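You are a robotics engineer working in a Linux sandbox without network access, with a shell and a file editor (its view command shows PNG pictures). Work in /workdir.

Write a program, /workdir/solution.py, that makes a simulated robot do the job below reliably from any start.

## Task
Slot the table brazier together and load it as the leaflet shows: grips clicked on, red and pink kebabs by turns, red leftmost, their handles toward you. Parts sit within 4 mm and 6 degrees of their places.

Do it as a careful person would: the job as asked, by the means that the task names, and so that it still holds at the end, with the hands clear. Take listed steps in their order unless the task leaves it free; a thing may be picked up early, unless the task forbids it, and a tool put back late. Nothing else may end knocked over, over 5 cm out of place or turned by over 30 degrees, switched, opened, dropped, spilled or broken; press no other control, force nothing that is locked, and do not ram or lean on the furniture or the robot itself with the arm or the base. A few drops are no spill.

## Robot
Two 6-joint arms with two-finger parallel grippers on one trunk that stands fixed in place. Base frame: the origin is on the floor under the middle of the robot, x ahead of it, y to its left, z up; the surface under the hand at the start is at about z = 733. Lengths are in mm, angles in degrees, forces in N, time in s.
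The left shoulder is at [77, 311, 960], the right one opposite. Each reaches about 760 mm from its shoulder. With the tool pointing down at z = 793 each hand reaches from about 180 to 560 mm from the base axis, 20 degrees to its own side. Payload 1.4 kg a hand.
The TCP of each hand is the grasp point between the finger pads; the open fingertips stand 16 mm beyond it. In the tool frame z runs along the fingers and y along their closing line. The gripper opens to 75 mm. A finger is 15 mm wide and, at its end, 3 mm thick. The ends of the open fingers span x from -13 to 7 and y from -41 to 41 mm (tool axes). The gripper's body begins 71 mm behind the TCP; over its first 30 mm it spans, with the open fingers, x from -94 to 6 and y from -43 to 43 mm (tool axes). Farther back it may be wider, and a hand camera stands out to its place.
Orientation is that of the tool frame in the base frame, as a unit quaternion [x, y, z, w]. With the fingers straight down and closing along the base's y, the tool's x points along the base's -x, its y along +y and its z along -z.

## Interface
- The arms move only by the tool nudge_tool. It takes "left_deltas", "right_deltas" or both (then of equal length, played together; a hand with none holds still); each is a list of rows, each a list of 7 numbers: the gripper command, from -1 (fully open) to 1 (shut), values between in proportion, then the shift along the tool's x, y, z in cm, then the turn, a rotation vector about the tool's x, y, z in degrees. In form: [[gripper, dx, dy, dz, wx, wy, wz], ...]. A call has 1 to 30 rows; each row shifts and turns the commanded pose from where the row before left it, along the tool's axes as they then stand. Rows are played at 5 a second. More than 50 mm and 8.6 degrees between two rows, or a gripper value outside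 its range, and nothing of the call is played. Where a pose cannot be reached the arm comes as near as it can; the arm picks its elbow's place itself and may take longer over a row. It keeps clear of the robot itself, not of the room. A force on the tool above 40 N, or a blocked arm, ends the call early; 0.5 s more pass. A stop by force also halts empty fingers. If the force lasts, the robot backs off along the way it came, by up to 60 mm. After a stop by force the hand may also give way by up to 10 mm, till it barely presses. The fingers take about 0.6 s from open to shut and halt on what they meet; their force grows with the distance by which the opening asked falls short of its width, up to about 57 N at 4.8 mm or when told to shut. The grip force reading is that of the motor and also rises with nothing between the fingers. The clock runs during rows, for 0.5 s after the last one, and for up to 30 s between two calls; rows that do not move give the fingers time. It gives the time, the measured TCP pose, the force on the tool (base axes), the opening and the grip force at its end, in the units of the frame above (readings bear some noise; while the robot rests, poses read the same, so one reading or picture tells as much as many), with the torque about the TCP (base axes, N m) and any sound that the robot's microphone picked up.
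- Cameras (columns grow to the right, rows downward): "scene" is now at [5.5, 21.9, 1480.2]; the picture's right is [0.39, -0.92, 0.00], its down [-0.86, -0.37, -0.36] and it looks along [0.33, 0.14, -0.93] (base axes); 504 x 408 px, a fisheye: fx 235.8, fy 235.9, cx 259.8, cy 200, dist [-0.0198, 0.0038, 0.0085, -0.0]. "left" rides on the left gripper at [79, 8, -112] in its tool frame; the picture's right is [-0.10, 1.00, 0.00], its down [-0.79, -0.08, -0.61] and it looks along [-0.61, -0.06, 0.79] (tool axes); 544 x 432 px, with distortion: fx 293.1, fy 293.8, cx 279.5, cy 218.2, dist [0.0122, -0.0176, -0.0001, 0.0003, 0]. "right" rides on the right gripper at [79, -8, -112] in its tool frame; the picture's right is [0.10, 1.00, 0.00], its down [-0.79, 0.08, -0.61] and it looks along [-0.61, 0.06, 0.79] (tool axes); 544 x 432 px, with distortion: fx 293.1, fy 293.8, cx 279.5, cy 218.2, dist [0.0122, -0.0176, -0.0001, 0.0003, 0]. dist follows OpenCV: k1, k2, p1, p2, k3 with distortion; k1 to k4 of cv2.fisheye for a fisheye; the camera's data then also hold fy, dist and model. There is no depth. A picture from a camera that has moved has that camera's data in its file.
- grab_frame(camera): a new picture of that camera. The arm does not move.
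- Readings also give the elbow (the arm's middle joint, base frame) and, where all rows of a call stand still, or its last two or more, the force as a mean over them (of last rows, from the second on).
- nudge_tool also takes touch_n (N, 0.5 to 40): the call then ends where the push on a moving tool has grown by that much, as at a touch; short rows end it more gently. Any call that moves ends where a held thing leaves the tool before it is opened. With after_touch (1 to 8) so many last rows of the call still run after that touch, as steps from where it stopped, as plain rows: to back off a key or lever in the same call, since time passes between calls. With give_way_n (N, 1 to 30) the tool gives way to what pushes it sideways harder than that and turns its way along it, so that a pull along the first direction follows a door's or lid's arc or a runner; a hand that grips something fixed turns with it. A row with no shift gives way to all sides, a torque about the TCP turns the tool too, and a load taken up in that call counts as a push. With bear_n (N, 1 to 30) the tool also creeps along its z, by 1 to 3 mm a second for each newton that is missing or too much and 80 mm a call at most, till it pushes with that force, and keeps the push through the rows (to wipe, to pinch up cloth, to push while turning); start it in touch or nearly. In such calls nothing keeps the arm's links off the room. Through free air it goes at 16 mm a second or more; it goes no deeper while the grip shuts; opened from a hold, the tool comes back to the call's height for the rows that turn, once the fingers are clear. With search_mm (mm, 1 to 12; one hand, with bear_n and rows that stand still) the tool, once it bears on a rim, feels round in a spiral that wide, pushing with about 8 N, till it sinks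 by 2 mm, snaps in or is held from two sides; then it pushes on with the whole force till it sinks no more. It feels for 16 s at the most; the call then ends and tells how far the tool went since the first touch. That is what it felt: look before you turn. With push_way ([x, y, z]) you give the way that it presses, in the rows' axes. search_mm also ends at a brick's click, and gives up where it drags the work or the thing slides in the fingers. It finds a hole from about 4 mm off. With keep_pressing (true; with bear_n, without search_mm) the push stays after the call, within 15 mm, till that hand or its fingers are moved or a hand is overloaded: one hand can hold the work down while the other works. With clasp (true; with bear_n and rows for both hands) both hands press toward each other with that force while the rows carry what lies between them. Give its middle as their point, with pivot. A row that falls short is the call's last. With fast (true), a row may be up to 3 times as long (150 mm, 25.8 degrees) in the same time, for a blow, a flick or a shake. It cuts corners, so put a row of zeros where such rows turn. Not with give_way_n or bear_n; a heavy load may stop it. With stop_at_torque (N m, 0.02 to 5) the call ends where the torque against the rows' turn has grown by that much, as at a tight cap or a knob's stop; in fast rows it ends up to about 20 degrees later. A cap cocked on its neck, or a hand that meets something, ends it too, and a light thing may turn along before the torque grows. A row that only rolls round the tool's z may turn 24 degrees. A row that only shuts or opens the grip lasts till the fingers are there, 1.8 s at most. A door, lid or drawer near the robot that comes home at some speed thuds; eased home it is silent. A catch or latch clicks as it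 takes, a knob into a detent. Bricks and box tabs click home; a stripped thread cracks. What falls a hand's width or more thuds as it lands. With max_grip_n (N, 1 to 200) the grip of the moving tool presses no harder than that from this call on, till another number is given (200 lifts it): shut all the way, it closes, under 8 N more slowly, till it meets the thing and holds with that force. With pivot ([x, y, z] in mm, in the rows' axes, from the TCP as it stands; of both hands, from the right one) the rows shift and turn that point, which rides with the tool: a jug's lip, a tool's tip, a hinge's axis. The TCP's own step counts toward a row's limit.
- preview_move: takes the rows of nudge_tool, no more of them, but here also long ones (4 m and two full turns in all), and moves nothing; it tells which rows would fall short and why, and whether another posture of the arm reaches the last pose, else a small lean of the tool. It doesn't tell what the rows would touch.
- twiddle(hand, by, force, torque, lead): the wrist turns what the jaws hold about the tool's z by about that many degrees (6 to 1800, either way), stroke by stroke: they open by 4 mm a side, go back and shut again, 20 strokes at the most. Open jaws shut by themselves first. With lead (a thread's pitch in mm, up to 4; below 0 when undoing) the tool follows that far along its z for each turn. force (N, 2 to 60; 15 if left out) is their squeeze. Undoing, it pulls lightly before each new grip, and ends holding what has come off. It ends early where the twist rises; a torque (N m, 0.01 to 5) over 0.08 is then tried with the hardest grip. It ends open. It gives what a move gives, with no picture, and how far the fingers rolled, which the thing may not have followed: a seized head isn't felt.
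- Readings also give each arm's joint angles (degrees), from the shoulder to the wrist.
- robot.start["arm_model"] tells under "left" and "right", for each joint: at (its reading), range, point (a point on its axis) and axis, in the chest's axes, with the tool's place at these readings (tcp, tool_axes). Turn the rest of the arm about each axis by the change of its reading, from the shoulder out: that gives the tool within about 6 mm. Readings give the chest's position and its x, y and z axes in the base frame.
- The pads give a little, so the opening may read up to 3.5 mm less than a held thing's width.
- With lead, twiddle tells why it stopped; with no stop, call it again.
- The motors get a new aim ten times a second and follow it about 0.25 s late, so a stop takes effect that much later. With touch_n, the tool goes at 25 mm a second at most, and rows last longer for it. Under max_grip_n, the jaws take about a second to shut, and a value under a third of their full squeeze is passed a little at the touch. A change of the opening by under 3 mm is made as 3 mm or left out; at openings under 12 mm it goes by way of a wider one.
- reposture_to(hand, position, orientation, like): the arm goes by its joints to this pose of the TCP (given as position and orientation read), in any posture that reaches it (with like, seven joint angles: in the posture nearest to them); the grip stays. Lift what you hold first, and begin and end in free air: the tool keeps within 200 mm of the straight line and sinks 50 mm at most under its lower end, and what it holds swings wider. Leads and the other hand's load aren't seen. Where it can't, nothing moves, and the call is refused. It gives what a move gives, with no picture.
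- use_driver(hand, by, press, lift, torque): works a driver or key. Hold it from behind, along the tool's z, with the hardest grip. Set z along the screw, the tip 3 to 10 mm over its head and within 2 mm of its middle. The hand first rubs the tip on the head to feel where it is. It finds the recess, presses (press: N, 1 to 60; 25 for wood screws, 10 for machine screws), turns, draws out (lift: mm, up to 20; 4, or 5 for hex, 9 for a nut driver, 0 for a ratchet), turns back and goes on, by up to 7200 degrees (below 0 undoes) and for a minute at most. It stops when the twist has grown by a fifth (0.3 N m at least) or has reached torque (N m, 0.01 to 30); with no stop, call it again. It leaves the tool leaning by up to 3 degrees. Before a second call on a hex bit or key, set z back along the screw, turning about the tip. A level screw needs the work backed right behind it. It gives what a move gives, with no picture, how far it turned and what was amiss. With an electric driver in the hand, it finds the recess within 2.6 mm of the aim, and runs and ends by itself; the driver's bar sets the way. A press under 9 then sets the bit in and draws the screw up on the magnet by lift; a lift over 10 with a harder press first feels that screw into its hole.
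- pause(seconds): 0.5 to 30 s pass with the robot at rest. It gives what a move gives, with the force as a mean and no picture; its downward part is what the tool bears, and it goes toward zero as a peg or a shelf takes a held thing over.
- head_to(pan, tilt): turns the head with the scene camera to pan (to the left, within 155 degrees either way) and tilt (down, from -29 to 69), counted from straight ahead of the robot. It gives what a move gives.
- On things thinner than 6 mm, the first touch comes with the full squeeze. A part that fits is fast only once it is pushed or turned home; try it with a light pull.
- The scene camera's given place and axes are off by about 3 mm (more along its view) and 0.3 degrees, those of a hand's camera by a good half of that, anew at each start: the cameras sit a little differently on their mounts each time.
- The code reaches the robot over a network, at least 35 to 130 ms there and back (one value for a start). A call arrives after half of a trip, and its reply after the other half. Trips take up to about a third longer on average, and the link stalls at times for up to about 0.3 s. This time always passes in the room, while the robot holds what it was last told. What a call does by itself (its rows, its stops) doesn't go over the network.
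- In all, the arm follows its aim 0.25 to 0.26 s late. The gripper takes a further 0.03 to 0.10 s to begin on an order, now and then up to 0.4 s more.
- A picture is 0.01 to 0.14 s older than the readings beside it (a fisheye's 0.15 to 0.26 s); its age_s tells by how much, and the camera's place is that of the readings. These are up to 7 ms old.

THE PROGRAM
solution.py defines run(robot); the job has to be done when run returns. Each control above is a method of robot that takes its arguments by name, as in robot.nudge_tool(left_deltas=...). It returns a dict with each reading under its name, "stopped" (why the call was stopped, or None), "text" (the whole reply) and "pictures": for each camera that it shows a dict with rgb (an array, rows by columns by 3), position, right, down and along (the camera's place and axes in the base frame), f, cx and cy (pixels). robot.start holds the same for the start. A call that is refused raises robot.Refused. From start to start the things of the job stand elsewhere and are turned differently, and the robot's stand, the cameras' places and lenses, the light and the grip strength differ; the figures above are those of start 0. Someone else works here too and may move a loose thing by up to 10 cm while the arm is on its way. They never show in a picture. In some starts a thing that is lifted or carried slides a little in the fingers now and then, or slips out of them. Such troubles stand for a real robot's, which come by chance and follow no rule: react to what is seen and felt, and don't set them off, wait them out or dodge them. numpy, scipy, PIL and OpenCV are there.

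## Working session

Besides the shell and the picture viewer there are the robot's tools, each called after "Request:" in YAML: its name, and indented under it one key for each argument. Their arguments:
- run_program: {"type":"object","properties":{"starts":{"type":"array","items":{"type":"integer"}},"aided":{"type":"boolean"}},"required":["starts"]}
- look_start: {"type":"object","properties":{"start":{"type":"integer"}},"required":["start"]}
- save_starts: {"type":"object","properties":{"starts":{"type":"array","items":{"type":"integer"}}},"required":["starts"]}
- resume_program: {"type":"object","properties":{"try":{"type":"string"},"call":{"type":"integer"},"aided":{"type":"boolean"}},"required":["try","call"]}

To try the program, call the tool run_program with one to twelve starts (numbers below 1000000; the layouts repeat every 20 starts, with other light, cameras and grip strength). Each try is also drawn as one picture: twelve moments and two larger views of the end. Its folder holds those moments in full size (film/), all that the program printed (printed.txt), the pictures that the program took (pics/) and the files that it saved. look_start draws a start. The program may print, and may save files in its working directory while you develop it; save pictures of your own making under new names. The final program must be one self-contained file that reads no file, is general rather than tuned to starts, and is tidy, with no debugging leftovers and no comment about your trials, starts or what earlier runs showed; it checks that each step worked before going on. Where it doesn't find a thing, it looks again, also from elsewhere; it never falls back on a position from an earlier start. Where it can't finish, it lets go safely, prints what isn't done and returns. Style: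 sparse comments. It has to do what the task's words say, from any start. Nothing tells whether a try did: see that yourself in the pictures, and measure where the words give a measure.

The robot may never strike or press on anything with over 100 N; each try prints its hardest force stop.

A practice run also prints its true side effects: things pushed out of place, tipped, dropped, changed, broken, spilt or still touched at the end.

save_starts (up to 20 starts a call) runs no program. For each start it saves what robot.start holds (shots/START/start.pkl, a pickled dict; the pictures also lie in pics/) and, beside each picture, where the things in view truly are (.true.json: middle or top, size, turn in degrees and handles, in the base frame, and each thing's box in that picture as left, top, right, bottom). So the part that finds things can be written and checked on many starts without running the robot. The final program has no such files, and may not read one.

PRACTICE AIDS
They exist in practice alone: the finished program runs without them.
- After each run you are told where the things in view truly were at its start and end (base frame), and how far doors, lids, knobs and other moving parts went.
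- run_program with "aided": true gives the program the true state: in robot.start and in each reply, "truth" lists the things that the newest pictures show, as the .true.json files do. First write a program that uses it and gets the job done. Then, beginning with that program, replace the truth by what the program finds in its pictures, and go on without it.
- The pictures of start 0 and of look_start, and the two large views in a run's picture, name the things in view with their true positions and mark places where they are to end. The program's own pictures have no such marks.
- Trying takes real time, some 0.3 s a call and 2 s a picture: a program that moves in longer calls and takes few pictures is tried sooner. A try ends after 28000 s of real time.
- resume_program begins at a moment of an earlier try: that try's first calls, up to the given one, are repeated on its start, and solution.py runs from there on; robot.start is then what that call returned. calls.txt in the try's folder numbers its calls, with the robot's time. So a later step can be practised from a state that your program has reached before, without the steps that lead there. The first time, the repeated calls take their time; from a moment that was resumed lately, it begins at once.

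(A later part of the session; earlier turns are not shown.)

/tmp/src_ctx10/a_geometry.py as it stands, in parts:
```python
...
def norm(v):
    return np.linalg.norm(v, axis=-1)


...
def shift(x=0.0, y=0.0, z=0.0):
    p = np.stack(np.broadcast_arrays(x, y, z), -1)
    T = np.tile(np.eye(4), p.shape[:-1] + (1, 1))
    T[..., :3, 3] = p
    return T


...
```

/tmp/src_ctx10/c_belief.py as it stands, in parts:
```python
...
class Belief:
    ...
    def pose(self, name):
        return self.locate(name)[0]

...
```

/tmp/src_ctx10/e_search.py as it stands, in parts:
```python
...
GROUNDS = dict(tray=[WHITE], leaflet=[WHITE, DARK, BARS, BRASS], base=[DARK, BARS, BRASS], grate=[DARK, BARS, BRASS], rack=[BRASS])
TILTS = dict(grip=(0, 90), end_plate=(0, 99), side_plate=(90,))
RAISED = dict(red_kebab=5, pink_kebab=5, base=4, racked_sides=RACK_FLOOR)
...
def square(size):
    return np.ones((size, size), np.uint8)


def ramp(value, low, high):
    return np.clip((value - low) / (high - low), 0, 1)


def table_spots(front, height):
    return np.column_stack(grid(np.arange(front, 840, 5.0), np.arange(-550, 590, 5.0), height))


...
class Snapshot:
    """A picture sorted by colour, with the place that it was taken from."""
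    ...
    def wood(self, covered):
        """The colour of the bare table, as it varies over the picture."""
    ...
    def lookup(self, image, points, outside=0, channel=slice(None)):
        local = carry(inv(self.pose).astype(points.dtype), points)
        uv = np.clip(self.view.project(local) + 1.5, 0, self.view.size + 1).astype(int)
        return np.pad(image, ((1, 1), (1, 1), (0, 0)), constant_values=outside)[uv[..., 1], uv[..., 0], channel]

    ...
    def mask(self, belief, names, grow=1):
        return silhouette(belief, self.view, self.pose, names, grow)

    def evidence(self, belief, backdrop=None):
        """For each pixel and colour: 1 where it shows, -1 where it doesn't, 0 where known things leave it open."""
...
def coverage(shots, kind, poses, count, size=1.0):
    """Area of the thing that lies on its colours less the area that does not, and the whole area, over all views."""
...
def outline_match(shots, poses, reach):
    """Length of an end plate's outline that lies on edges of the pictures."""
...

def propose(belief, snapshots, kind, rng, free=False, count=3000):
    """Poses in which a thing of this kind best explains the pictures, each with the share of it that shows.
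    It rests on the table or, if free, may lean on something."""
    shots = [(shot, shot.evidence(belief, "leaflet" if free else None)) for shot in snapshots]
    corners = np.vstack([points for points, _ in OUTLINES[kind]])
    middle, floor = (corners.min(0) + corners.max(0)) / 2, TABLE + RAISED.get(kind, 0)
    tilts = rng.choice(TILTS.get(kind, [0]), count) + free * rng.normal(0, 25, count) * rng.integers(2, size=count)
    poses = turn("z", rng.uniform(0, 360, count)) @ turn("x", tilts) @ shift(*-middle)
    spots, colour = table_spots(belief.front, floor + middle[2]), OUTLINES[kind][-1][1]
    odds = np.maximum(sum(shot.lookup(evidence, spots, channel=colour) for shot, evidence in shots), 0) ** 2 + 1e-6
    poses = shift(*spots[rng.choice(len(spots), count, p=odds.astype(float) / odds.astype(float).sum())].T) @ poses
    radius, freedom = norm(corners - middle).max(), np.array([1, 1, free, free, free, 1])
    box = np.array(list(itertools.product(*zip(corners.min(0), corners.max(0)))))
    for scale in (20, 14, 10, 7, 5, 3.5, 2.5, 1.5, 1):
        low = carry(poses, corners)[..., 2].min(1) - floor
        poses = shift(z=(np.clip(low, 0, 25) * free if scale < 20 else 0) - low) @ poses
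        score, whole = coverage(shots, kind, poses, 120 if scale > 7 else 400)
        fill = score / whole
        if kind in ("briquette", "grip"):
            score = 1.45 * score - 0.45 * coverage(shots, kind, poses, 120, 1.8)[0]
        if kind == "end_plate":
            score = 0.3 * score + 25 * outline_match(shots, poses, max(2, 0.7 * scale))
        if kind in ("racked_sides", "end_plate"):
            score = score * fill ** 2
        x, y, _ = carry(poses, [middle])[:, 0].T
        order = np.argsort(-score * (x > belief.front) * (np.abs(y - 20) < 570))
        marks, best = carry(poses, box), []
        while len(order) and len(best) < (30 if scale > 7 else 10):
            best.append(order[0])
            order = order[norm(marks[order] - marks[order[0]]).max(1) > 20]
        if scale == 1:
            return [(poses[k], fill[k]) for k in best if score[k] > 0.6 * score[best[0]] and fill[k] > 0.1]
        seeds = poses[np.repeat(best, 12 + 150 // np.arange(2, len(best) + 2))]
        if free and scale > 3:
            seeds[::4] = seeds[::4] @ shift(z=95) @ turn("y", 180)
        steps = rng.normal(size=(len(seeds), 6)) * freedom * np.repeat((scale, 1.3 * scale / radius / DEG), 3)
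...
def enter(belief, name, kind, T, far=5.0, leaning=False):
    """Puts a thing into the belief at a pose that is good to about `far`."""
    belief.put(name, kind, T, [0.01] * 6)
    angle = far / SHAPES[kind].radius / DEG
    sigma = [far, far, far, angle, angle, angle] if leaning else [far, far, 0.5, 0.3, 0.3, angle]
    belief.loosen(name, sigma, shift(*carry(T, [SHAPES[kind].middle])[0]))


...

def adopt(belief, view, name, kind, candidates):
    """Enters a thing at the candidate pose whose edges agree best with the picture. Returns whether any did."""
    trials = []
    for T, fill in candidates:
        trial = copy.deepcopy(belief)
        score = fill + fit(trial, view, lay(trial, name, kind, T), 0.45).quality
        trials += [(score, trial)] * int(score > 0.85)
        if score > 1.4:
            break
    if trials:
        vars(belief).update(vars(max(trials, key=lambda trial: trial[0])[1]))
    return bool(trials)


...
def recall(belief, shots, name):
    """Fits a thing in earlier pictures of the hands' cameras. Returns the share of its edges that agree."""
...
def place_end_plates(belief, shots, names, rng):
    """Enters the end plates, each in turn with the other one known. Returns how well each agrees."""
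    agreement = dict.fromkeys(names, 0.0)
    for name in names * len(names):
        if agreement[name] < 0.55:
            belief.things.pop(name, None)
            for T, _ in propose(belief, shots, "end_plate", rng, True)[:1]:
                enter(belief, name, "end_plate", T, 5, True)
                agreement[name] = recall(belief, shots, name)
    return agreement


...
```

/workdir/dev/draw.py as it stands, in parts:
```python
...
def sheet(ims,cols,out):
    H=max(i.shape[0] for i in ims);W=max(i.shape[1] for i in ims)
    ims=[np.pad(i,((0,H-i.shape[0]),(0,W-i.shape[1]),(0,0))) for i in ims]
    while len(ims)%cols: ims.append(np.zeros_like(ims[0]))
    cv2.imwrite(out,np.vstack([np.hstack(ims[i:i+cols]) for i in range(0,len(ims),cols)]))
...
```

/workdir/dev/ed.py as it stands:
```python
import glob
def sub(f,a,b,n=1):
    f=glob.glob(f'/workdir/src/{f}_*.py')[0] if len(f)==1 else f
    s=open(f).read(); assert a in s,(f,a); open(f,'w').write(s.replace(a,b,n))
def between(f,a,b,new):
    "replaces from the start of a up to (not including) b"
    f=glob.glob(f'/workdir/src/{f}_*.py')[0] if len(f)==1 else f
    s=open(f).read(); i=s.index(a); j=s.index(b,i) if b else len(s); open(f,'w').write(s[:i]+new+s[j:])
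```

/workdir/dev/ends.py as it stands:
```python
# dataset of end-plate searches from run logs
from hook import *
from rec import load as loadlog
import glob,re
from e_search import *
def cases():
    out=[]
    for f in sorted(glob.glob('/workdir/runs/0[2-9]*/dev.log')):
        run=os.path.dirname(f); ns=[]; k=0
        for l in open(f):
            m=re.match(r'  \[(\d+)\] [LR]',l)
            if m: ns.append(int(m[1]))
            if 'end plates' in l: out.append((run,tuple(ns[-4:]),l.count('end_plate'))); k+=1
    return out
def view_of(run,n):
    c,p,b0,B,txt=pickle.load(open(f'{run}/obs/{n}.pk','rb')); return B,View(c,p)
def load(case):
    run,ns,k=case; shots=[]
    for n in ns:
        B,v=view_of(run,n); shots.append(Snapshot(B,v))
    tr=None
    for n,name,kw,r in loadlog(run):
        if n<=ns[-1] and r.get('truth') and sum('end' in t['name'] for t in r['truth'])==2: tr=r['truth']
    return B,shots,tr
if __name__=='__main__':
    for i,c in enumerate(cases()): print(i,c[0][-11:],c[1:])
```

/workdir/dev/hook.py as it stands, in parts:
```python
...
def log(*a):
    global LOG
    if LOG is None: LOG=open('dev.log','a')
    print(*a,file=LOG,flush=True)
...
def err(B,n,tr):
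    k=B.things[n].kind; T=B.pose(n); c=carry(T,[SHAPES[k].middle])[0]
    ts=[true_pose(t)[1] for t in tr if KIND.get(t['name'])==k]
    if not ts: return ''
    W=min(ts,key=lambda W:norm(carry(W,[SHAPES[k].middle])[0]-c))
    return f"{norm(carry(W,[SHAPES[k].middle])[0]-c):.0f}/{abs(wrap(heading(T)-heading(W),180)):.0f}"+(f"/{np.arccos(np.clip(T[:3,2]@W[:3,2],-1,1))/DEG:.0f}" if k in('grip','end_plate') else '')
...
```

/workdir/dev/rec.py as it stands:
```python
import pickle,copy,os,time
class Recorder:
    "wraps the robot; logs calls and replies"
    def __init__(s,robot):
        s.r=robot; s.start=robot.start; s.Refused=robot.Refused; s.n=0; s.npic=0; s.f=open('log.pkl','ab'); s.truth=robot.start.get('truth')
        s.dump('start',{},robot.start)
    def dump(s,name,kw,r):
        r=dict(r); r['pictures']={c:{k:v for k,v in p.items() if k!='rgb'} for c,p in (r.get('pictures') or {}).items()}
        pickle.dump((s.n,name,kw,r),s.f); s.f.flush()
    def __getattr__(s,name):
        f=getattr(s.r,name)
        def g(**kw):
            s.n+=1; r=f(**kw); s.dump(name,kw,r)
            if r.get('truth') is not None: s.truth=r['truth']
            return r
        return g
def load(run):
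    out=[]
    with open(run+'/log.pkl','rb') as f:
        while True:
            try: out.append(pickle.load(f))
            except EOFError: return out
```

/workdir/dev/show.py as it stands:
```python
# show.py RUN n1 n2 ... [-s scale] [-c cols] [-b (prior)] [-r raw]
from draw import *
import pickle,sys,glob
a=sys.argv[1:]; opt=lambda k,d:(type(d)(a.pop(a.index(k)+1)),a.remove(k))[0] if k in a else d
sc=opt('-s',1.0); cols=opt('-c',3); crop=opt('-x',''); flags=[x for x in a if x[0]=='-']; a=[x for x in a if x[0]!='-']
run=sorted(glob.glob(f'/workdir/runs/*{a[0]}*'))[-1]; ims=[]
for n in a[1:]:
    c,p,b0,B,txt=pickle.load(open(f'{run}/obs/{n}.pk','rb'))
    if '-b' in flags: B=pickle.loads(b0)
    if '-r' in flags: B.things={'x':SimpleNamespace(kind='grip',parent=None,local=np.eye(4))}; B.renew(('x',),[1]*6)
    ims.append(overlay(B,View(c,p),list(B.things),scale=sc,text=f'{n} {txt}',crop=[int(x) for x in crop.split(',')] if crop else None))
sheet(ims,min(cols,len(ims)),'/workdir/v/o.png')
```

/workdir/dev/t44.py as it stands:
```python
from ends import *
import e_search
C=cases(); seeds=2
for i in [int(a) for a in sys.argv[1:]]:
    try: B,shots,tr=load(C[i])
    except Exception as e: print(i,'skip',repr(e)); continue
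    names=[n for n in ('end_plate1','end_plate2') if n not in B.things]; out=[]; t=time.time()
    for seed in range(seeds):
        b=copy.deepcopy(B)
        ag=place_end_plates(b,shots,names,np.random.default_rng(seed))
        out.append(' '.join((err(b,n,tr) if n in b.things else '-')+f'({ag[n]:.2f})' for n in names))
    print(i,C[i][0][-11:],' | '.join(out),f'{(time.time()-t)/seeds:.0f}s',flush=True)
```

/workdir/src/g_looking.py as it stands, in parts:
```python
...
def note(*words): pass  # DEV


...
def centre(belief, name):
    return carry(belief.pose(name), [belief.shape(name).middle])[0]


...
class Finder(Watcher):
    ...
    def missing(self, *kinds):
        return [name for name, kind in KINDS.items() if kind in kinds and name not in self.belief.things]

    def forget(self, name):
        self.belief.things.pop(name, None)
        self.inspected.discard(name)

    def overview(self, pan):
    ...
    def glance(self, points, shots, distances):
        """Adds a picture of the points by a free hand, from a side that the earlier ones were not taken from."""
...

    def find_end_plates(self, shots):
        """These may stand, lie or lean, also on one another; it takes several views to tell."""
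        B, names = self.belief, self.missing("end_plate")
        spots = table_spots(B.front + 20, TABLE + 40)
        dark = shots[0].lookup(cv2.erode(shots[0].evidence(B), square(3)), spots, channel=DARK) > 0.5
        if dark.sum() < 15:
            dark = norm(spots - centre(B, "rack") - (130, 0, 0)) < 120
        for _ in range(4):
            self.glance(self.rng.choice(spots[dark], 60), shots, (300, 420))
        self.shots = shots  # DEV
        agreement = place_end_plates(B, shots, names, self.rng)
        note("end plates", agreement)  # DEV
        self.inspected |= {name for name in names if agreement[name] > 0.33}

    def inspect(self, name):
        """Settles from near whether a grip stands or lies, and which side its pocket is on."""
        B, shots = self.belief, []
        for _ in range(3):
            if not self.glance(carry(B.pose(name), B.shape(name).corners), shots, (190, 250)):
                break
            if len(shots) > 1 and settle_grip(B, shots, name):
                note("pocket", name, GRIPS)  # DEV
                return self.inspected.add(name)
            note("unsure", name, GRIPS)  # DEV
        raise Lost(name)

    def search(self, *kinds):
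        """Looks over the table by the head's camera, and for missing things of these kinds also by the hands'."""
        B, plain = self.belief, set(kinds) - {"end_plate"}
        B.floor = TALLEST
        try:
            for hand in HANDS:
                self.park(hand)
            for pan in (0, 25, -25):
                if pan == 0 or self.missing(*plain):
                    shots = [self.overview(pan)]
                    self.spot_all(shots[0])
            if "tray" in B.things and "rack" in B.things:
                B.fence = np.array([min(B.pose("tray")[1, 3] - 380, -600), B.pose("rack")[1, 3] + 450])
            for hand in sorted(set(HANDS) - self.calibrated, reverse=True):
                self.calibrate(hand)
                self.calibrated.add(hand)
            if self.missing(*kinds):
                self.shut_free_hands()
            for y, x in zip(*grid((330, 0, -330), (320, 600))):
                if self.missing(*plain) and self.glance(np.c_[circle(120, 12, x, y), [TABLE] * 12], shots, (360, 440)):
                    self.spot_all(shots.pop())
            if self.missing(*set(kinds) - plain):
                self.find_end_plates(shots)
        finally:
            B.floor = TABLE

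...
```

View /workdir/v/o.png

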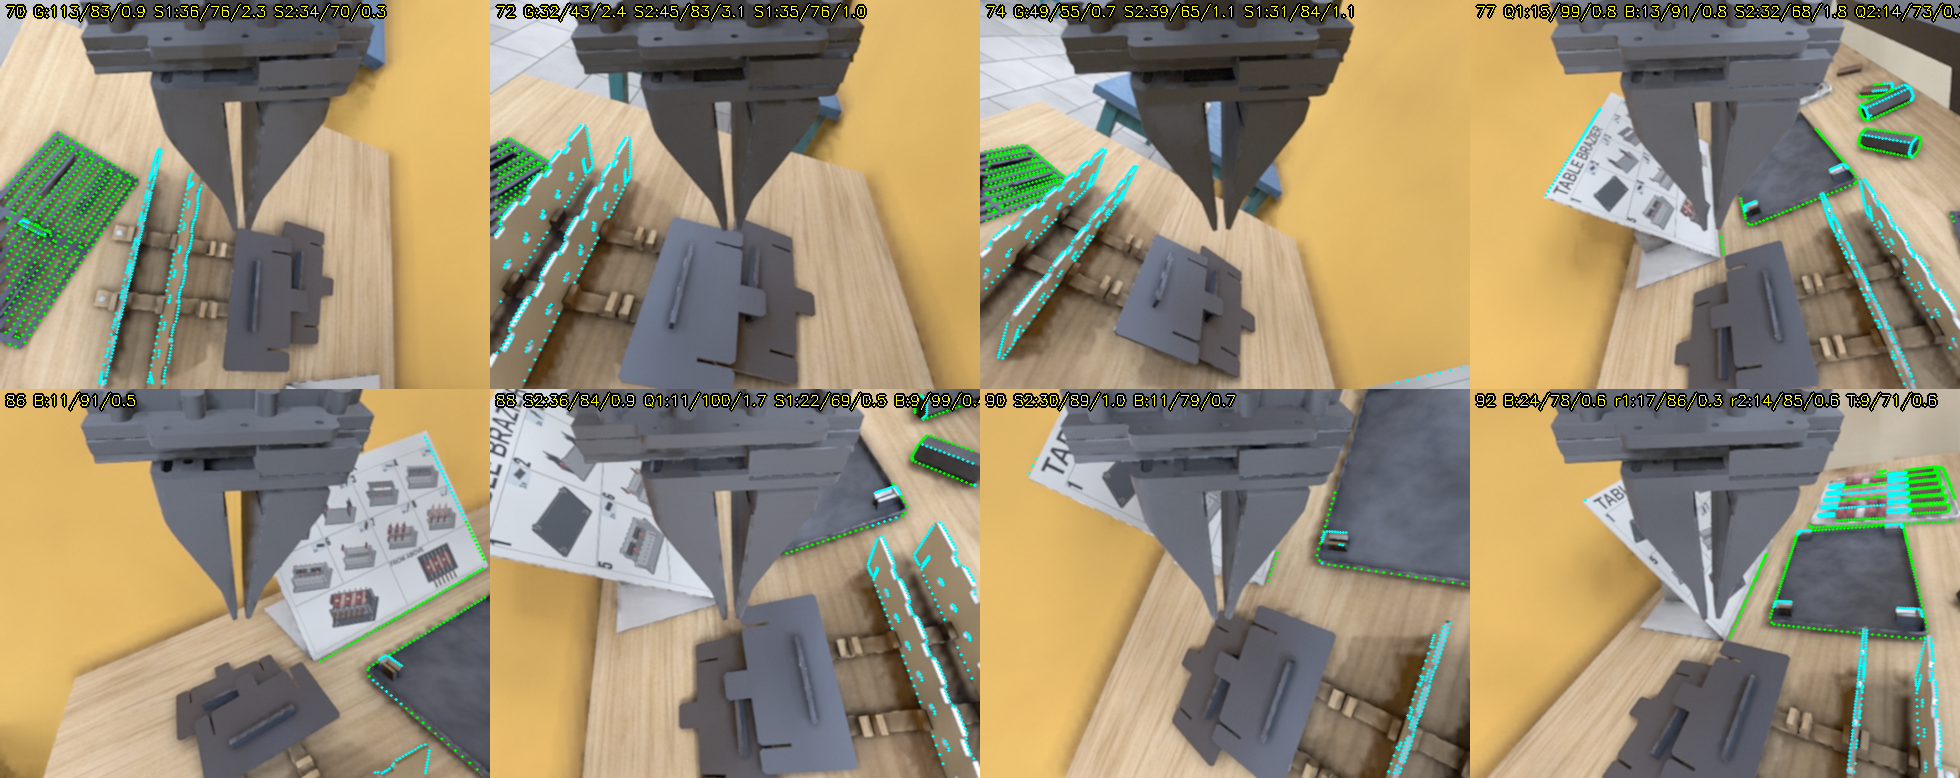

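```bash
cd /workdir/dev; python3 - <<'EOF'
from ed import *
sub('e','''def propose(belief, snapshots, kind, rng, free=False, count=3000):''','''def propose(belief, snapshots, kind, rng, free=False):''')
sub('e','''    tilts = rng.choice(TILTS.get(kind, [0]), count) + free * rng.normal(0, 25, count) * rng.integers(2, size=count)
''','''    count, breadth = (16000, 4) if free else (3000, 1)
    tilts = rng.choice(TILTS.get(kind, [0]), count) + free * rng.normal(0, rng.choice((0, 8, 25), count))
''')
sub('e','''        poses = shift(z=(np.clip(low, 0, 25) * free if scale < 20 else 0) - low) @ poses
''','''        poses = shift(z=np.clip(low if scale < 20 else rng.normal(0, 15, count), 0, 30) * free - low) @ poses
''')
sub('e','''len(best) < (30 if scale > 7 else 10):''','''len(best) < breadth * (30 if scale > 7 else 10):''')
sub('e','''            for T, _ in propose(belief, shots, "end_plate", rng, True)[:1]:
                enter(belief, name, "end_plate", T, 5, True)
                agreement[name] = recall(belief, shots, name)
''','''            trials = []
            for T, _ in propose(belief, shots, "end_plate", rng, True)[:4]:
                trial = copy.deepcopy(belief)
                enter(trial, name, "end_plate", T, 5, True)
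                trials.append((recall(trial, shots, name), trial))
                if trials[-1][0] > 0.55:
                    break
            agreement[name] = adopt_best(belief, trials)
''')
sub('e','''    if trials:
        vars(belief).update(vars(max(trials, key=lambda trial: trial[0])[1]))
    return bool(trials)
''','''    return adopt_best(belief, trials) > 0
''')
sub('e','''def adopt(belief''','''def adopt_best(belief, trials):
    """Makes the belief the one with the best score. Returns that score."""
    score, best = max(trials, key=lambda trial: trial[0], default=(0.0, belief))
    vars(belief).update(vars(best))
    return score


def adopt(belief''')
sub('e','''        score, whole = coverage(shots, kind, poses, 120 if scale > 7 else 400)''','''        score, whole = coverage(shots, kind, poses, 120 if scale > 7 or free else 400)''')
sub('e','TILTS = dict(grip=(0, 90), end_plate=(0, 99),','TILTS = dict(grip=(0, 90), end_plate=(0, 92, 99),')
EOF
(OMP_NUM_THREADS=1 python3 t44.py 2 3 7 8 9  >/tmp/a.txt 2>&1 & OMP_NUM_THREADS=1 python3 t44.py 10 11 20 21 22 > /tmp/b.txt 2>&1; wait); cat /tmp/a.txt /tmp/b.txt
```

```text
2 035_start36 32/12/22(0.22) -(0.00) | 46/1/179(0.28) 61/1/58(0.25) 28s
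3 035_start36 66/7/67(0.39) 2/0/1(0.66) | 61/2/55(0.36) 2/0/0(0.66) 21s
7 040_start37 11/1/1(0.47) 8/0/161(0.58) | 17/2/15(0.34) 10/0/161(0.56) 20s
8 040_start37 8/1/2(0.62) 8/0/162(0.61) | 9/1/1(0.62) 8/0/162(0.61) 19s
9 040_start37 7/0/162(0.60) 7/0/1(0.63) | 7/0/162(0.55) 7/1/1(0.62) 22s
10 040_start37 7/0/2(0.54) 7/1/162(0.53) | 7/0/1(0.53) 6/1/162(0.53) 29s
11 040_start37 6/0/162(0.61) 7/0/0(0.61) | 6/0/162(0.54) 13/1/15(0.34) 26s
20 043_start56 4/0/174(0.68) 5/1/1(0.67) | 4/0/174(0.68) 5/1/1(0.67) 17s
21 043_start56 2/0/174(0.42) 3/0/0(0.48) | 2/0/174(0.43) 3/1/1(0.48) 26s
22 043_start56 2/1/1(0.55) 3/0/174(0.58) | 1/0/0(0.57) 1/0/174(0.57) 17s
```

```bash
cd /workdir/dev; cat > t45.py <<'EOF'
from ends import *
C=cases(); ims=[]
for i in [int(a) for a in sys.argv[1:]]:
    B,shots,tr=load(C[i]); print([(t['centre'],t['yaw'],t['tilt']) for t in tr if 'end' in t['name']])
    for s in shots:
        ev=s.evidence(B,'leaflet')[...,DARK]
        im=np.hstack([s.view.rgb[::-1,::-1,::-1].astype('u1'),cv2.cvtColor(((ev+1)*127).astype('u1'),cv2.COLOR_GRAY2BGR)[::-1,::-1]])
        ims.append(cv2.resize(im,None,fx=.75,fy=.75))
sheet(ims,2,'/workdir/v/o.png')
EOF
python3 t45.py 2 3
```

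```text
[([663.0, 389.0, 749.0], 91.0, 102), ([620.0, 495.0, 759.0], -89.0, 93)]
[([663.0, 389.0, 749.0], 91.0, 102), ([620.0, 495.0, 759.0], -89.0, 93)]
```

View /workdir/v/o.png

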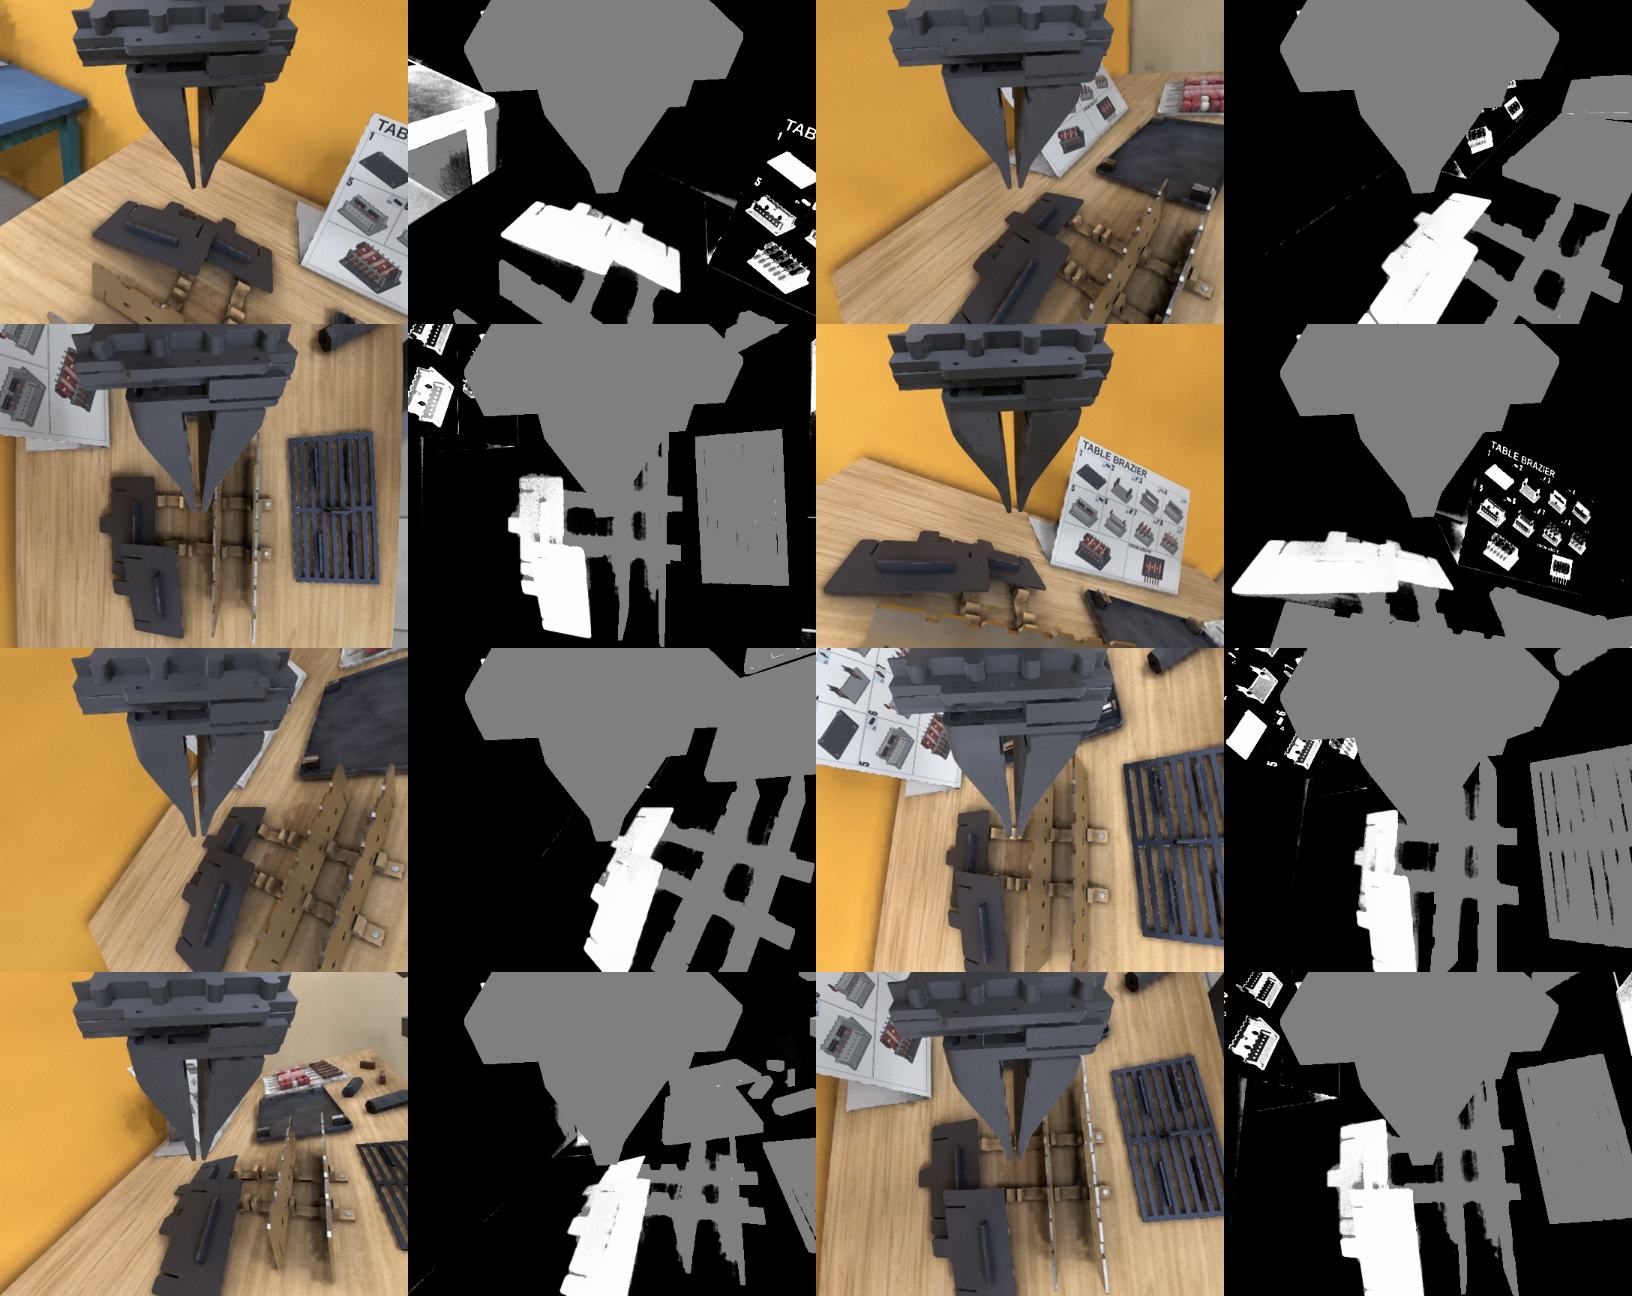

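```bash
cd /workdir/dev; cat > t46.py <<'EOF'
from ends import *
C=cases(); names=['end_plate1','end_plate2']
B0,shots0,tr=load(C[20]); place_end_plates(B0,shots0,names,np.random.default_rng(0)); W=[B0.pose(n) for n in names]
def sc(shots,P):
    out=[]
    for scale in (20,10,5,1):
        s,w=coverage(shots,'end_plate',P,120); o=outline_match(shots,P,max(2,.7*scale)); out.append((.3*s+25*o)*(s/w)**2)
    return np.c_[s/w,.3*s,25*o,np.array(out).T]
for i in (2,3):
    B,shots,tr=load(C[i]); S=[(s,s.evidence(B,'leaflet')) for s in shots]
    for T in W:
        b=copy.deepcopy(B); enter(b,'end_plate1','end_plate',T,5,True); a=recall(b,shots,'end_plate1'); T=b.pose('end_plate1')
        print(i,'true',err(b,'end_plate1',tr),round(a,2),np.array2string(sc(S,T[None])[0],precision=2))
    for T,f in propose(B,shots,'end_plate',np.random.default_rng(0),True)[:5]:
        b=copy.deepcopy(B); enter(b,'end_plate1','end_plate',T,5,True)
        print(i,'  found',err(b,'end_plate1',tr),np.array2string(sc(S,T[None])[0],precision=2))
EOF
python3 t46.py
```

```text
2 true 2/0/174 0.53 [    0.86 15627.8  55279.78 52378.12 52311.27 55323.52 51974.1 ]
2 true 2/1/1 0.57 [    0.85 14099.24 40478.97 50744.35 50170.21 47462.01 39892.99]
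2   found 48/23/30 [    0.97 16024.62 32914.75 66191.72 55428.96 48900.04 46342.77]
2   found 54/23/30 [    0.97 16309.89 31790.44 66203.32 55739.37 49688.3  45405.09]
2   found 47/8/23 [    0.98 16277.34 31084.34 60003.34 53682.89 47784.18 45262.42]
2   found 50/19/30 [    0.97 15192.89 32643.29 63807.28 54908.4  48191.53 44689.34]
2   found 44/14/29 [    0.98 15157.55 31536.9  60092.02 53592.76 47183.18 44674.47]
3 true 2/1/175 0.5 [    0.85 15971.11 49053.53 52568.45 50667.93 51298.95 47486.46]
3 true 2/0/1 0.55 [    0.87 14228.93 42284.43 51563.33 51531.58 48451.39 42899.34]
3   found 27/20/28 [    0.97 16065.17 34026.66 64588.53 57455.46 51704.98 47138.98]
3   found 28/11/22 [    0.97 16095.37 33364.09 65122.25 55770.86 51231.89 46400.39]
3   found 46/25/31 [    0.96 15569.35 33170.5  64281.57 54760.74 48780.95 45375.68]
3   found 46/20/25 [    0.97 16817.27 31306.43 64959.64 56088.75 48455.52 45071.42]
3   found 47/21/30 [    0.97 15527.75 31797.71 66132.54 55065.94 47867.6  44819.69]
```

```bash
cd /workdir/dev; python3 - <<'EOF'
from ed import *
sub('e','''            score = 0.3 * score + 25 * outline_match(shots, poses, max(2, 0.7 * scale))
        if kind in ("racked_sides", "end_plate"):
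            score = score * fill ** 2
''','''            score = outline_match(shots, poses, max(2, 0.5 * scale)) * ramp(fill, 0.2, 0.8)
        if kind == "racked_sides":
            score = score * fill ** 2
''')
EOF
(OMP_NUM_THREADS=1 python3 t44.py 2 3 7 8 9  >/tmp/a.txt 2>&1 & OMP_NUM_THREADS=1 python3 t44.py 10 11 20 21 22 > /tmp/b.txt 2>&1; wait); cat /tmp/a.txt /tmp/b.txt
```

```text
2 035_start36 3/0/174(0.74) 2/1/1(0.71) | 3/1/1(0.57) 3/0/174(0.74) 15s
3 035_start36 3/0/175(0.67) 2/0/1(0.67) | 2/0/175(0.67) 2/0/0(0.66) 18s
7 040_start37 10/1/1(0.52) 9/0/161(0.56) | 11/1/1(0.49) 9/0/161(0.55) 18s
8 040_start37 9/1/1(0.63) 8/0/162(0.60) | 9/1/1(0.64) 8/0/162(0.61) 18s
9 040_start37 6/0/162(0.59) 7/0/1(0.63) | 7/0/1(0.63) 6/0/162(0.59) 21s
10 040_start37 7/0/2(0.55) 7/1/162(0.54) | 5/2/5(0.39) 7/0/162(0.53) 29s
11 040_start37 6/0/162(0.61) 7/0/1(0.63) | 6/0/162(0.61) 7/0/1(0.62) 18s
20 043_start56 3/0/174(0.68) 5/1/1(0.67) | 3/0/174(0.68) 4/1/1(0.66) 16s
21 043_start56 1/0/174(0.43) 2/0/0(0.49) | 2/1/174(0.43) 2/0/0(0.49) 25s
22 043_start56 3/0/174(0.65) 2/1/1(0.57) | 1/0/174(0.57) 2/1/1(0.56) 22s
```

```bash
cd /workdir/dev; python3 - <<'EOF'
from ed import *
between('g','    def find_end_plates(self, shots):','    def inspect(','''    def find_end_plates(self, overview):
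        """These may stand, lie or lean, also on one another; it takes several views to tell."""
        B, names, shots = self.belief, self.missing("end_plate"), []
        spots = table_spots(B.front + 20, TABLE + 40)
        dark = overview.lookup(cv2.erode(overview.evidence(B), square(3)), spots, channel=DARK) > 0.5
        if dark.sum() < 15:
            dark = norm(spots - centre(B, "rack") - (130, 0, 0)) < 120
        for views in (4, 3):
            for name in names:
                self.forget(name)
            for _ in range(views):
                self.glance(self.rng.choice(spots[dark], 60), shots, (300, 420))
            agreement = place_end_plates(B, shots or [overview], names, self.rng)
            note("end plates", agreement)  # DEV
            if min(agreement.values()) > 0.42:
                break
        self.inspected |= {name for name in names if agreement[name] > 0.33}

''')
sub('g','self.find_end_plates(shots)','self.find_end_plates(shots[0])')
EOF
sed -i 's/seeds=2/seeds=1/' t44.py; (OMP_NUM_THREADS=1 python3 t44.py 0 1 4 5 6 12 13 14 >/tmp/a.txt 2>&1 & OMP_NUM_THREADS=1 python3 t44.py 15 16 17 18 19 23 24 25 > /tmp/b.txt 2>&1; wait); cat /tmp/a.txt /tmp/b.txt; sed -n '/def find_end_plates/,/def inspect/p' ../src/g_looking.py | head -30
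```

```text
0 028_start27 4/0/0(0.73) 4/0/0(0.72) 11s
1 035_start22 4/1/2(0.62) 4/0/0(0.71) 10s
4 035_start36 1/1/179(0.45) 7s
5 040_start20 6/0/1(0.60) 5/0/0(0.68) 10s
6 040_start29 4/1/1(0.54) 3/0/1(0.67) 17s
12 040_start37 7/0/2(0.61) 5s
13 040_start38 10/0/0(0.56) 10/0/1(0.74) 10s
14 040_start38 9/0/0(0.61) 6s
15 042_start23 5/0/1(0.63) 6/0/0(0.74) 10s
16 042_start40 7/0/1(0.63) 6/0/0(0.83) 10s
17 042_start58 8/0/0(0.64) 8/1/1(0.55) 10s
18 043_start31 3/0/162(0.68) 3/0/0(0.72) 9s
19 043_start34 8/0/0(0.76) 8/0/0(0.71) 9s
23 043_start56 1/1/162(0.41) 6s
24 043_start56 3/0/162(0.55) 5s
25 043_start78 2/0/0(0.53) 1/0/0(0.72) 18s
    def find_end_plates(self, overview):
        """These may stand, lie or lean, also on one another; it takes several views to tell."""
        B, names, shots = self.belief, self.missing("end_plate"), []
        spots = table_spots(B.front + 20, TABLE + 40)
        dark = overview.lookup(cv2.erode(overview.evidence(B), square(3)), spots, channel=DARK) > 0.5
        if dark.sum() < 15:
            dark = norm(spots - centre(B, "rack") - (130, 0, 0)) < 120
        for views in (4, 3):
            for name in names:
                self.forget(name)
            for _ in range(views):
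                self.glance(self.rng.choice(spots[dark], 60), shots, (300, 420))
            agreement = place_end_plates(B, shots or [overview], names, self.rng)
            note("end plates", agreement)  # DEV
            if min(agreement.values()) > 0.42:
                break
        self.inspected |= {name for name in names if agreement[name] > 0.33}

    def inspect(self, name):
```

```bash
cd /workdir/dev; cat > t47.py <<'EOF'
from hook import *
from rec import load
import glob,re
for run in sorted(glob.glob('/workdir/runs/0[1-9]*')):
    if not os.path.exists(run+'/log.pkl'): continue
    try: L=load(run)
    except Exception as e: continue
    out=[]
    for i,(n,name,kw,r) in enumerate(L):
        if r.get('stopped') and 'left the tool' in str(r['stopped']):
            h='left' if 'left_deltas' in kw else 'right'; p=L[i-1][3] if 'left_position' in L[i-1][3] else next(x[3] for x in L[i::-1][1:] if 'left_position' in x[3])
            out.append(f"[{n}] {h} rows{len(kw[h+'_deltas'])} w{p[h+'_grip_width']} from{np.round(p[h+'_position'])} at{np.round(r[h+'_position'])} {r.get('heard')}")
    if len(L)>150 or out: print(run[-12:],len(L),*out,sep='\n    ' if out else ' ')
EOF
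python3 t47.py; cat t40.py
```

```text
/020_start19 162
/028_start27 409
/031_start27
    148
    [415] left rows19 w15.1 from[ 351. -139.  809.] at[303. 203. 901.] None
/035_start22 521
/035_start36
    572
    [489] right rows19 w23.3 from[ 523. -441.  809.] at[ 549. -369.  834.] None
/039_start22 178
/040_start29 681
/040_start37 373
/040_start38 232
/042_start23 541
/042_start40
    441
    [209] left rows16 w35.3 from[309. -77. 805.] at[464. 102. 899.] None
    [227] left rows7 w35.3 from[304. 330. 760.] at[305. 332. 801.] None
/043_start31 517
/043_start34 474
/043_start56 282
/043_start78 533
import glob,numpy as np,re,os
num=lambda l:np.array([float(x) for x in re.findall(r'-?\d+\.?\d*(?:e-?\d+)?',l[l.index('['):])][:6])
for d in sorted(glob.glob('/workdir/runs/0[234]*')):
    if not os.path.exists(d+'/dev.log'): continue
    out=[]; name=''; b=None; puts=0
    for l in open(d+'/dev.log'):
        w=l.split()
        if not w: continue
        if w[0]=='put': name=w[1]; puts+=1
        if w[0]=='choose': name=w[2].strip("')")
        if w[0]=='blind': b=num(l)
        if w[0]=='closed': c=num(l)
        if w[0]=='in' and w[1]=='hand':
            v=num(l)
            if (np.abs(v[:3]).max()>3.2 or np.abs(v[3:]).max()>3): out.append(f'H:{name}{v.round().astype(int).tolist()}')
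        if w[0]=='mouth' and b is not None:
            v=num(l)-b
            if np.abs(v[:3]).max()>2.8 or np.abs(v[3:]).max()>2.5: out.append(f'M:{name}{v.round().astype(int).tolist()}')
        m=re.findall(r'(\w+)\*:(\d+)/(\d+)/([\d.]+)',l)
        for a,s,q,st in m:
            if float(st)>3.6 and int(s)>8: out.append(f'{w[0]}{a}:{q}/{st}')
    if puts>3: print(d[-11:],puts,' '.join(out).replace(', ',' '))
```

```bash
cd /workdir/dev; python3 t40.py | cut -c1-420; grep -h -i "slip\|drop\|fell" ../runs/0{28,31,35,42}*/printed.txt | sort | uniq -c | head
```

```text
020_start19 5 
028_start27 11 
031_start27 7 H:red_kebab3[-2 0 -2 0 12 0]
035_start22 18 
035_start36 20 M:end_plate2[3 1 0 0 0 0] M:side_plate1[2 -5 -10 -3 -2 0] H:pink_kebab2[-4 0 7 -1 -3 1] H:pink_kebab1[-4 0 1 0 0 0] M:pink_kebab2[3 1 0 -1 -7 1] M:pink_kebab2[4 0 2 0 -8 0]
040_start29 19 M:end_plate2[-3 0 -1 0 1 0] [257]S2:97/4.6 [282]S2:100/4.6 M:grip2[-1 0 -4 2 1 -2]
040_start37 7 H:end_plate1[-2 1 8 0 -1 0] H:end_plate2[-2 0 2 -1 -3 0]
042_start23 21 M:side_plate2[-3 1 1 0 0 0]
042_start40 8 M:end_plate2[3 0 0 0 0 0]
042_start58 10 
043_start31 19 H:end_plate2[-1 0 -4 0 0 0] H:end_plate1[-2 0 4 -1 -1 0] M:side_plate2[-1 0 -3 0 -1 0]
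043_start34 17 
043_start56 6 H:end_plate2[1 0 3 2 -5 -1] H:end_plate1[1 1 7 -1 -3 0] M:side_plate1[-1 4 -2 3 0 0]
043_start78 21 H:end_plate1[2 0 4 -1 1 0] H:pink_kebab1[2 0 -1 -5 1 0]
      2 briquette1 has slipped out of the fingers
      1 pink_kebab1 has slipped out of the fingers
```

```bash
cd /workdir/dev; python3 lg.py 042_start40 196 441 -p | grep "^  \[" | cut -c1-110 | awk 'NR<=60' | tr '\n' ';' | cut -c1-2500; python3 show.py 042_start40 298 346 409 -s 1.2 -c 3 -r
```

```text
  [199] R S1:36/92/1.1 Q1:12/100/0.9 S2:28/94/0.9 G*:66/86/0.6;  [203] L B:14/100/1.4 T:9/81/0.6 g2:10/91/0.7 Q1*:29/99/1.8;  [208] L r2:17/93/1.8 T:12/87/0.3 B:14/95/1.3 Q1*:29/97/1.3;  [217] L g1:9/95/0.2 Q2*:27/4/0.1;  [223] L Q1*:28/99/0.4;  [235] L Q1*:31/99/0.6;  [241] L B:10/86/0.6 Q1*:33/98/0.8;  [243] L G:63/92/1.4 S2:48/96/3.5 S1:45/96/2.1 Q1*:32/95/0.3 B*:3/42/0.2;  [246] L G:67/93/1.6 S2:56/93/2.1 S1:53/78/1.6 Q1*:19/99/0.4 B*:0/0/0.0;  [247] R S1:43/81/2.1 S2:27/63/2.3 E2:12/92/0.4 Q1*:13/80/0.6 B*:6/77/0.4;  [256] R S1:43/85/1.1 S2:33/68/0.6 E2:13/98/0.6 Q1*:8/94/0.6;  [268] L E1:15/75/0.8 S1:35/84/0.1 p3:13/82/0.4 p1:13/80/0.2;  [270] L G:48/69/0.8 B:13/95/0.7 E2:24/87/1.1 S1:25/87/0.5;  [272] L E1:20/78/2.3 p1:18/79/0.5 r1:18/86/0.7 p3:17/94/0.4;  [275] R r2:19/81/1.1 B:14/100/1.0 G:37/63/0.2 E1:28/85/0.8;  [277] R T:19/90/1.4 p2:21/88/1.3 r3:19/84/1.1 p3:19/88/0.5;  [279] R T:20/91/2.2 p2:26/94/1.0 r3:23/83/1.1 p3:22/94/0.5;  [292] L S1:37/87/1.1 E1:15/78/0.2 r1:13/79/0.0 B:11/99/0.4;  [294] L B:13/94/0.9 G:37/69/0.9 E1:15/71/0.8 E2:27/78/1.7;  [296] L E1:21/89/1.8 G:47/75/1.1 S1:39/92/1.8 p3:14/86/0.6;  [298] L G:102/82/0.7 E1:28/82/1.2 r1:17/76/0.6 p1:17/77/0.6;  [301] R T:12/82/1.3 r2:12/85/0.3 S1:29/92/1.1 g1:10/96/0.5;  [303] R T:19/85/1.3 r1:22/84/1.2 p1:22/96/1.2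 r2:21/80/0.3;  [316] L B:9/84/2.0;  [318] L S2:34/84/1.6 E2:23/67/0.7 G:22/40/0.2 B:9/80/0.2;  [320] L p1:20/95/2.6 r1:20/84/0.7 r2:19/82/0.6 p3:17/90/0.6;  [323] R G:62/71/0.3 E2:18/94/1.1 E1:31/79/0.9 B:13/88/0.2;  [325] R T:18/88/0.8 r2:16/89/0.8 r1:15/85/0.6 p1:15/91/0.2;  [327] R p3:24/89/0.5 p1:22/92/0.3 T:16/92/0.7 r3:22/82/0.5;  [340] L E1:16/88/0.7 S1:35/92/0.6 p3:12/80/0.5 p1:11/93/0.3;  [342] L G:39/70/1.4 B:11/96/0.9 E1:12/83/0.6 S1:25/98/0.7;  [344] L G:53/84/1.4 S1:43/89/1.0 S2:40/50/0.9 g2:10/93/0.7;  [346] L G:96/82/1.0 S2:43/84/1.5 S1:42/95/0.4 E1:18/90/0.3;  [349] R T:19/89/1.6 p2:21/94/0.8 r3:20/85/0.6 p3:19/90/0.2;  [351] R p2:26/100/1.6 T:20/90/0.6 r3:24/87/0.6 p3:22/93/0.3;  [364] L S1:33/62/1.8 E1:13/44/1.2 r3:13/33/0.7 p3:12/27/0.3;  [367] L g2:10/99/1.4 Q2*:28/7/0.7;  [380] L S1:38/82/1.0 B:12/92/0.7 S2:32/65/1.3;  [382] L G:37/82/0.3 E2:28/91/1.8 S2:33/65/0.8 B:8/91/0.1;  [384] L S1:49/89/0.7 E1:17/86/0.8 G:34/85/0.3 S2:30/72/0.3;  [387] R r2:19/84/0.4 r1:19/80/0.5 E1:28/78/1.5 B:14/95/0.5;  [389] R T:15/86/1.4 p2:16/94/2.0 r3:15/80/0.8 p3:13/84/0.4;  [391] R p2:24/95/1.7 T:15/99/0.5 r3:21/92/0.9 p3:19/85/0.5;  [404] L E2:27/88/1.9 B:10/94/0.2;  [4
```

View /workdir/v/o.png

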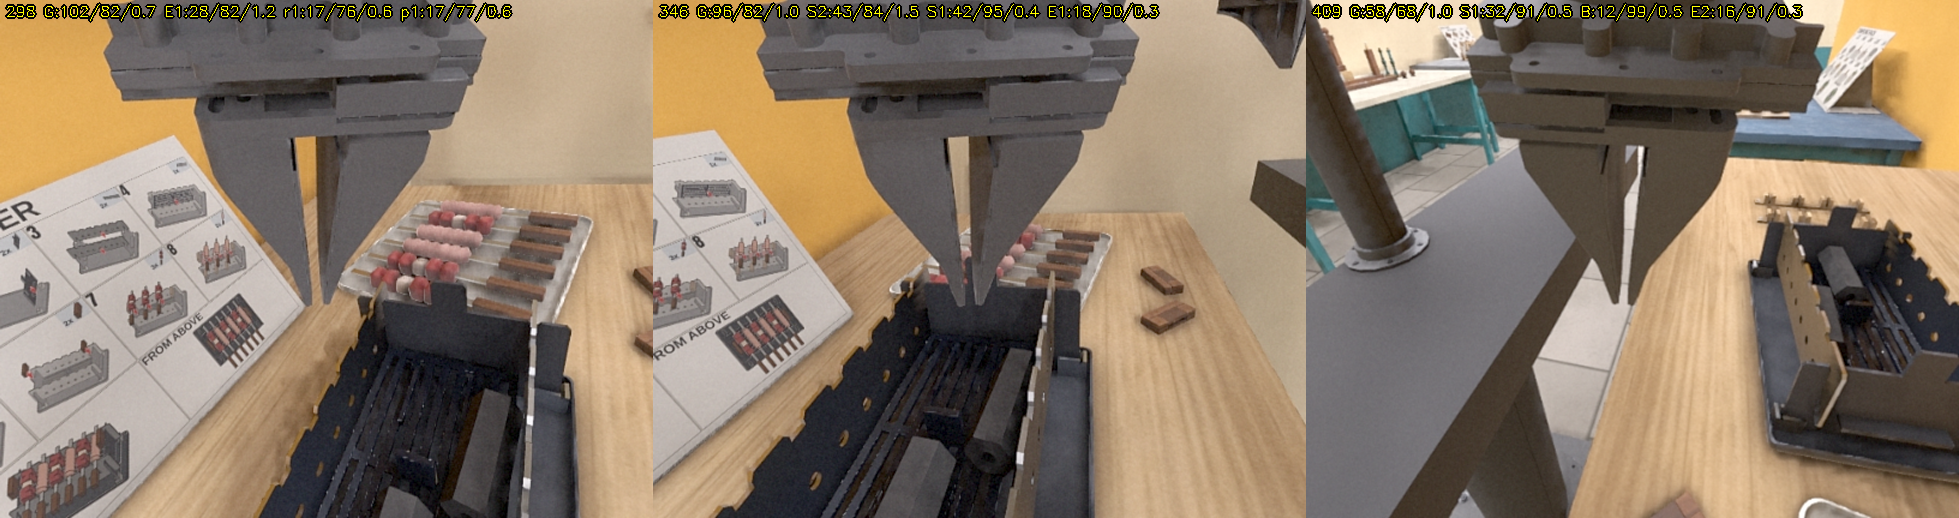

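```bash
cd /workdir/dev; cat > t48.py <<'EOF'
from ends import *
run='/workdir/runs/042_start40'; ims=[]
for n in (298,346,409,323):
    B,v=view_of(run,n); s=Snapshot(B,v)
    f=v.features-s.wood(s.hidden|s.mask(B,B.things)); f=cv2.GaussianBlur(f,(0,0),1)
    g=np.hypot(cv2.Sobel(f[...,0],cv2.CV_32F,1,0),cv2.Sobel(f[...,0],cv2.CV_32F,0,1))/8
    u=lambda a,lo,hi:cv2.cvtColor((ramp(a,lo,hi)*255).astype('u1'),cv2.COLOR_GRAY2BGR)[::-1,::-1][170:,220:]
    ims+=[u(f[...,0],-1.8,0),u(f[...,1],-1,1),u(f[...,2],-1.5,.5),u(g,0,.06),u(s.like[...,DARK],0,1)]
sheet(ims,5,'/workdir/v/o.png')
EOF
python3 t48.py
```

```text
(no output)
```

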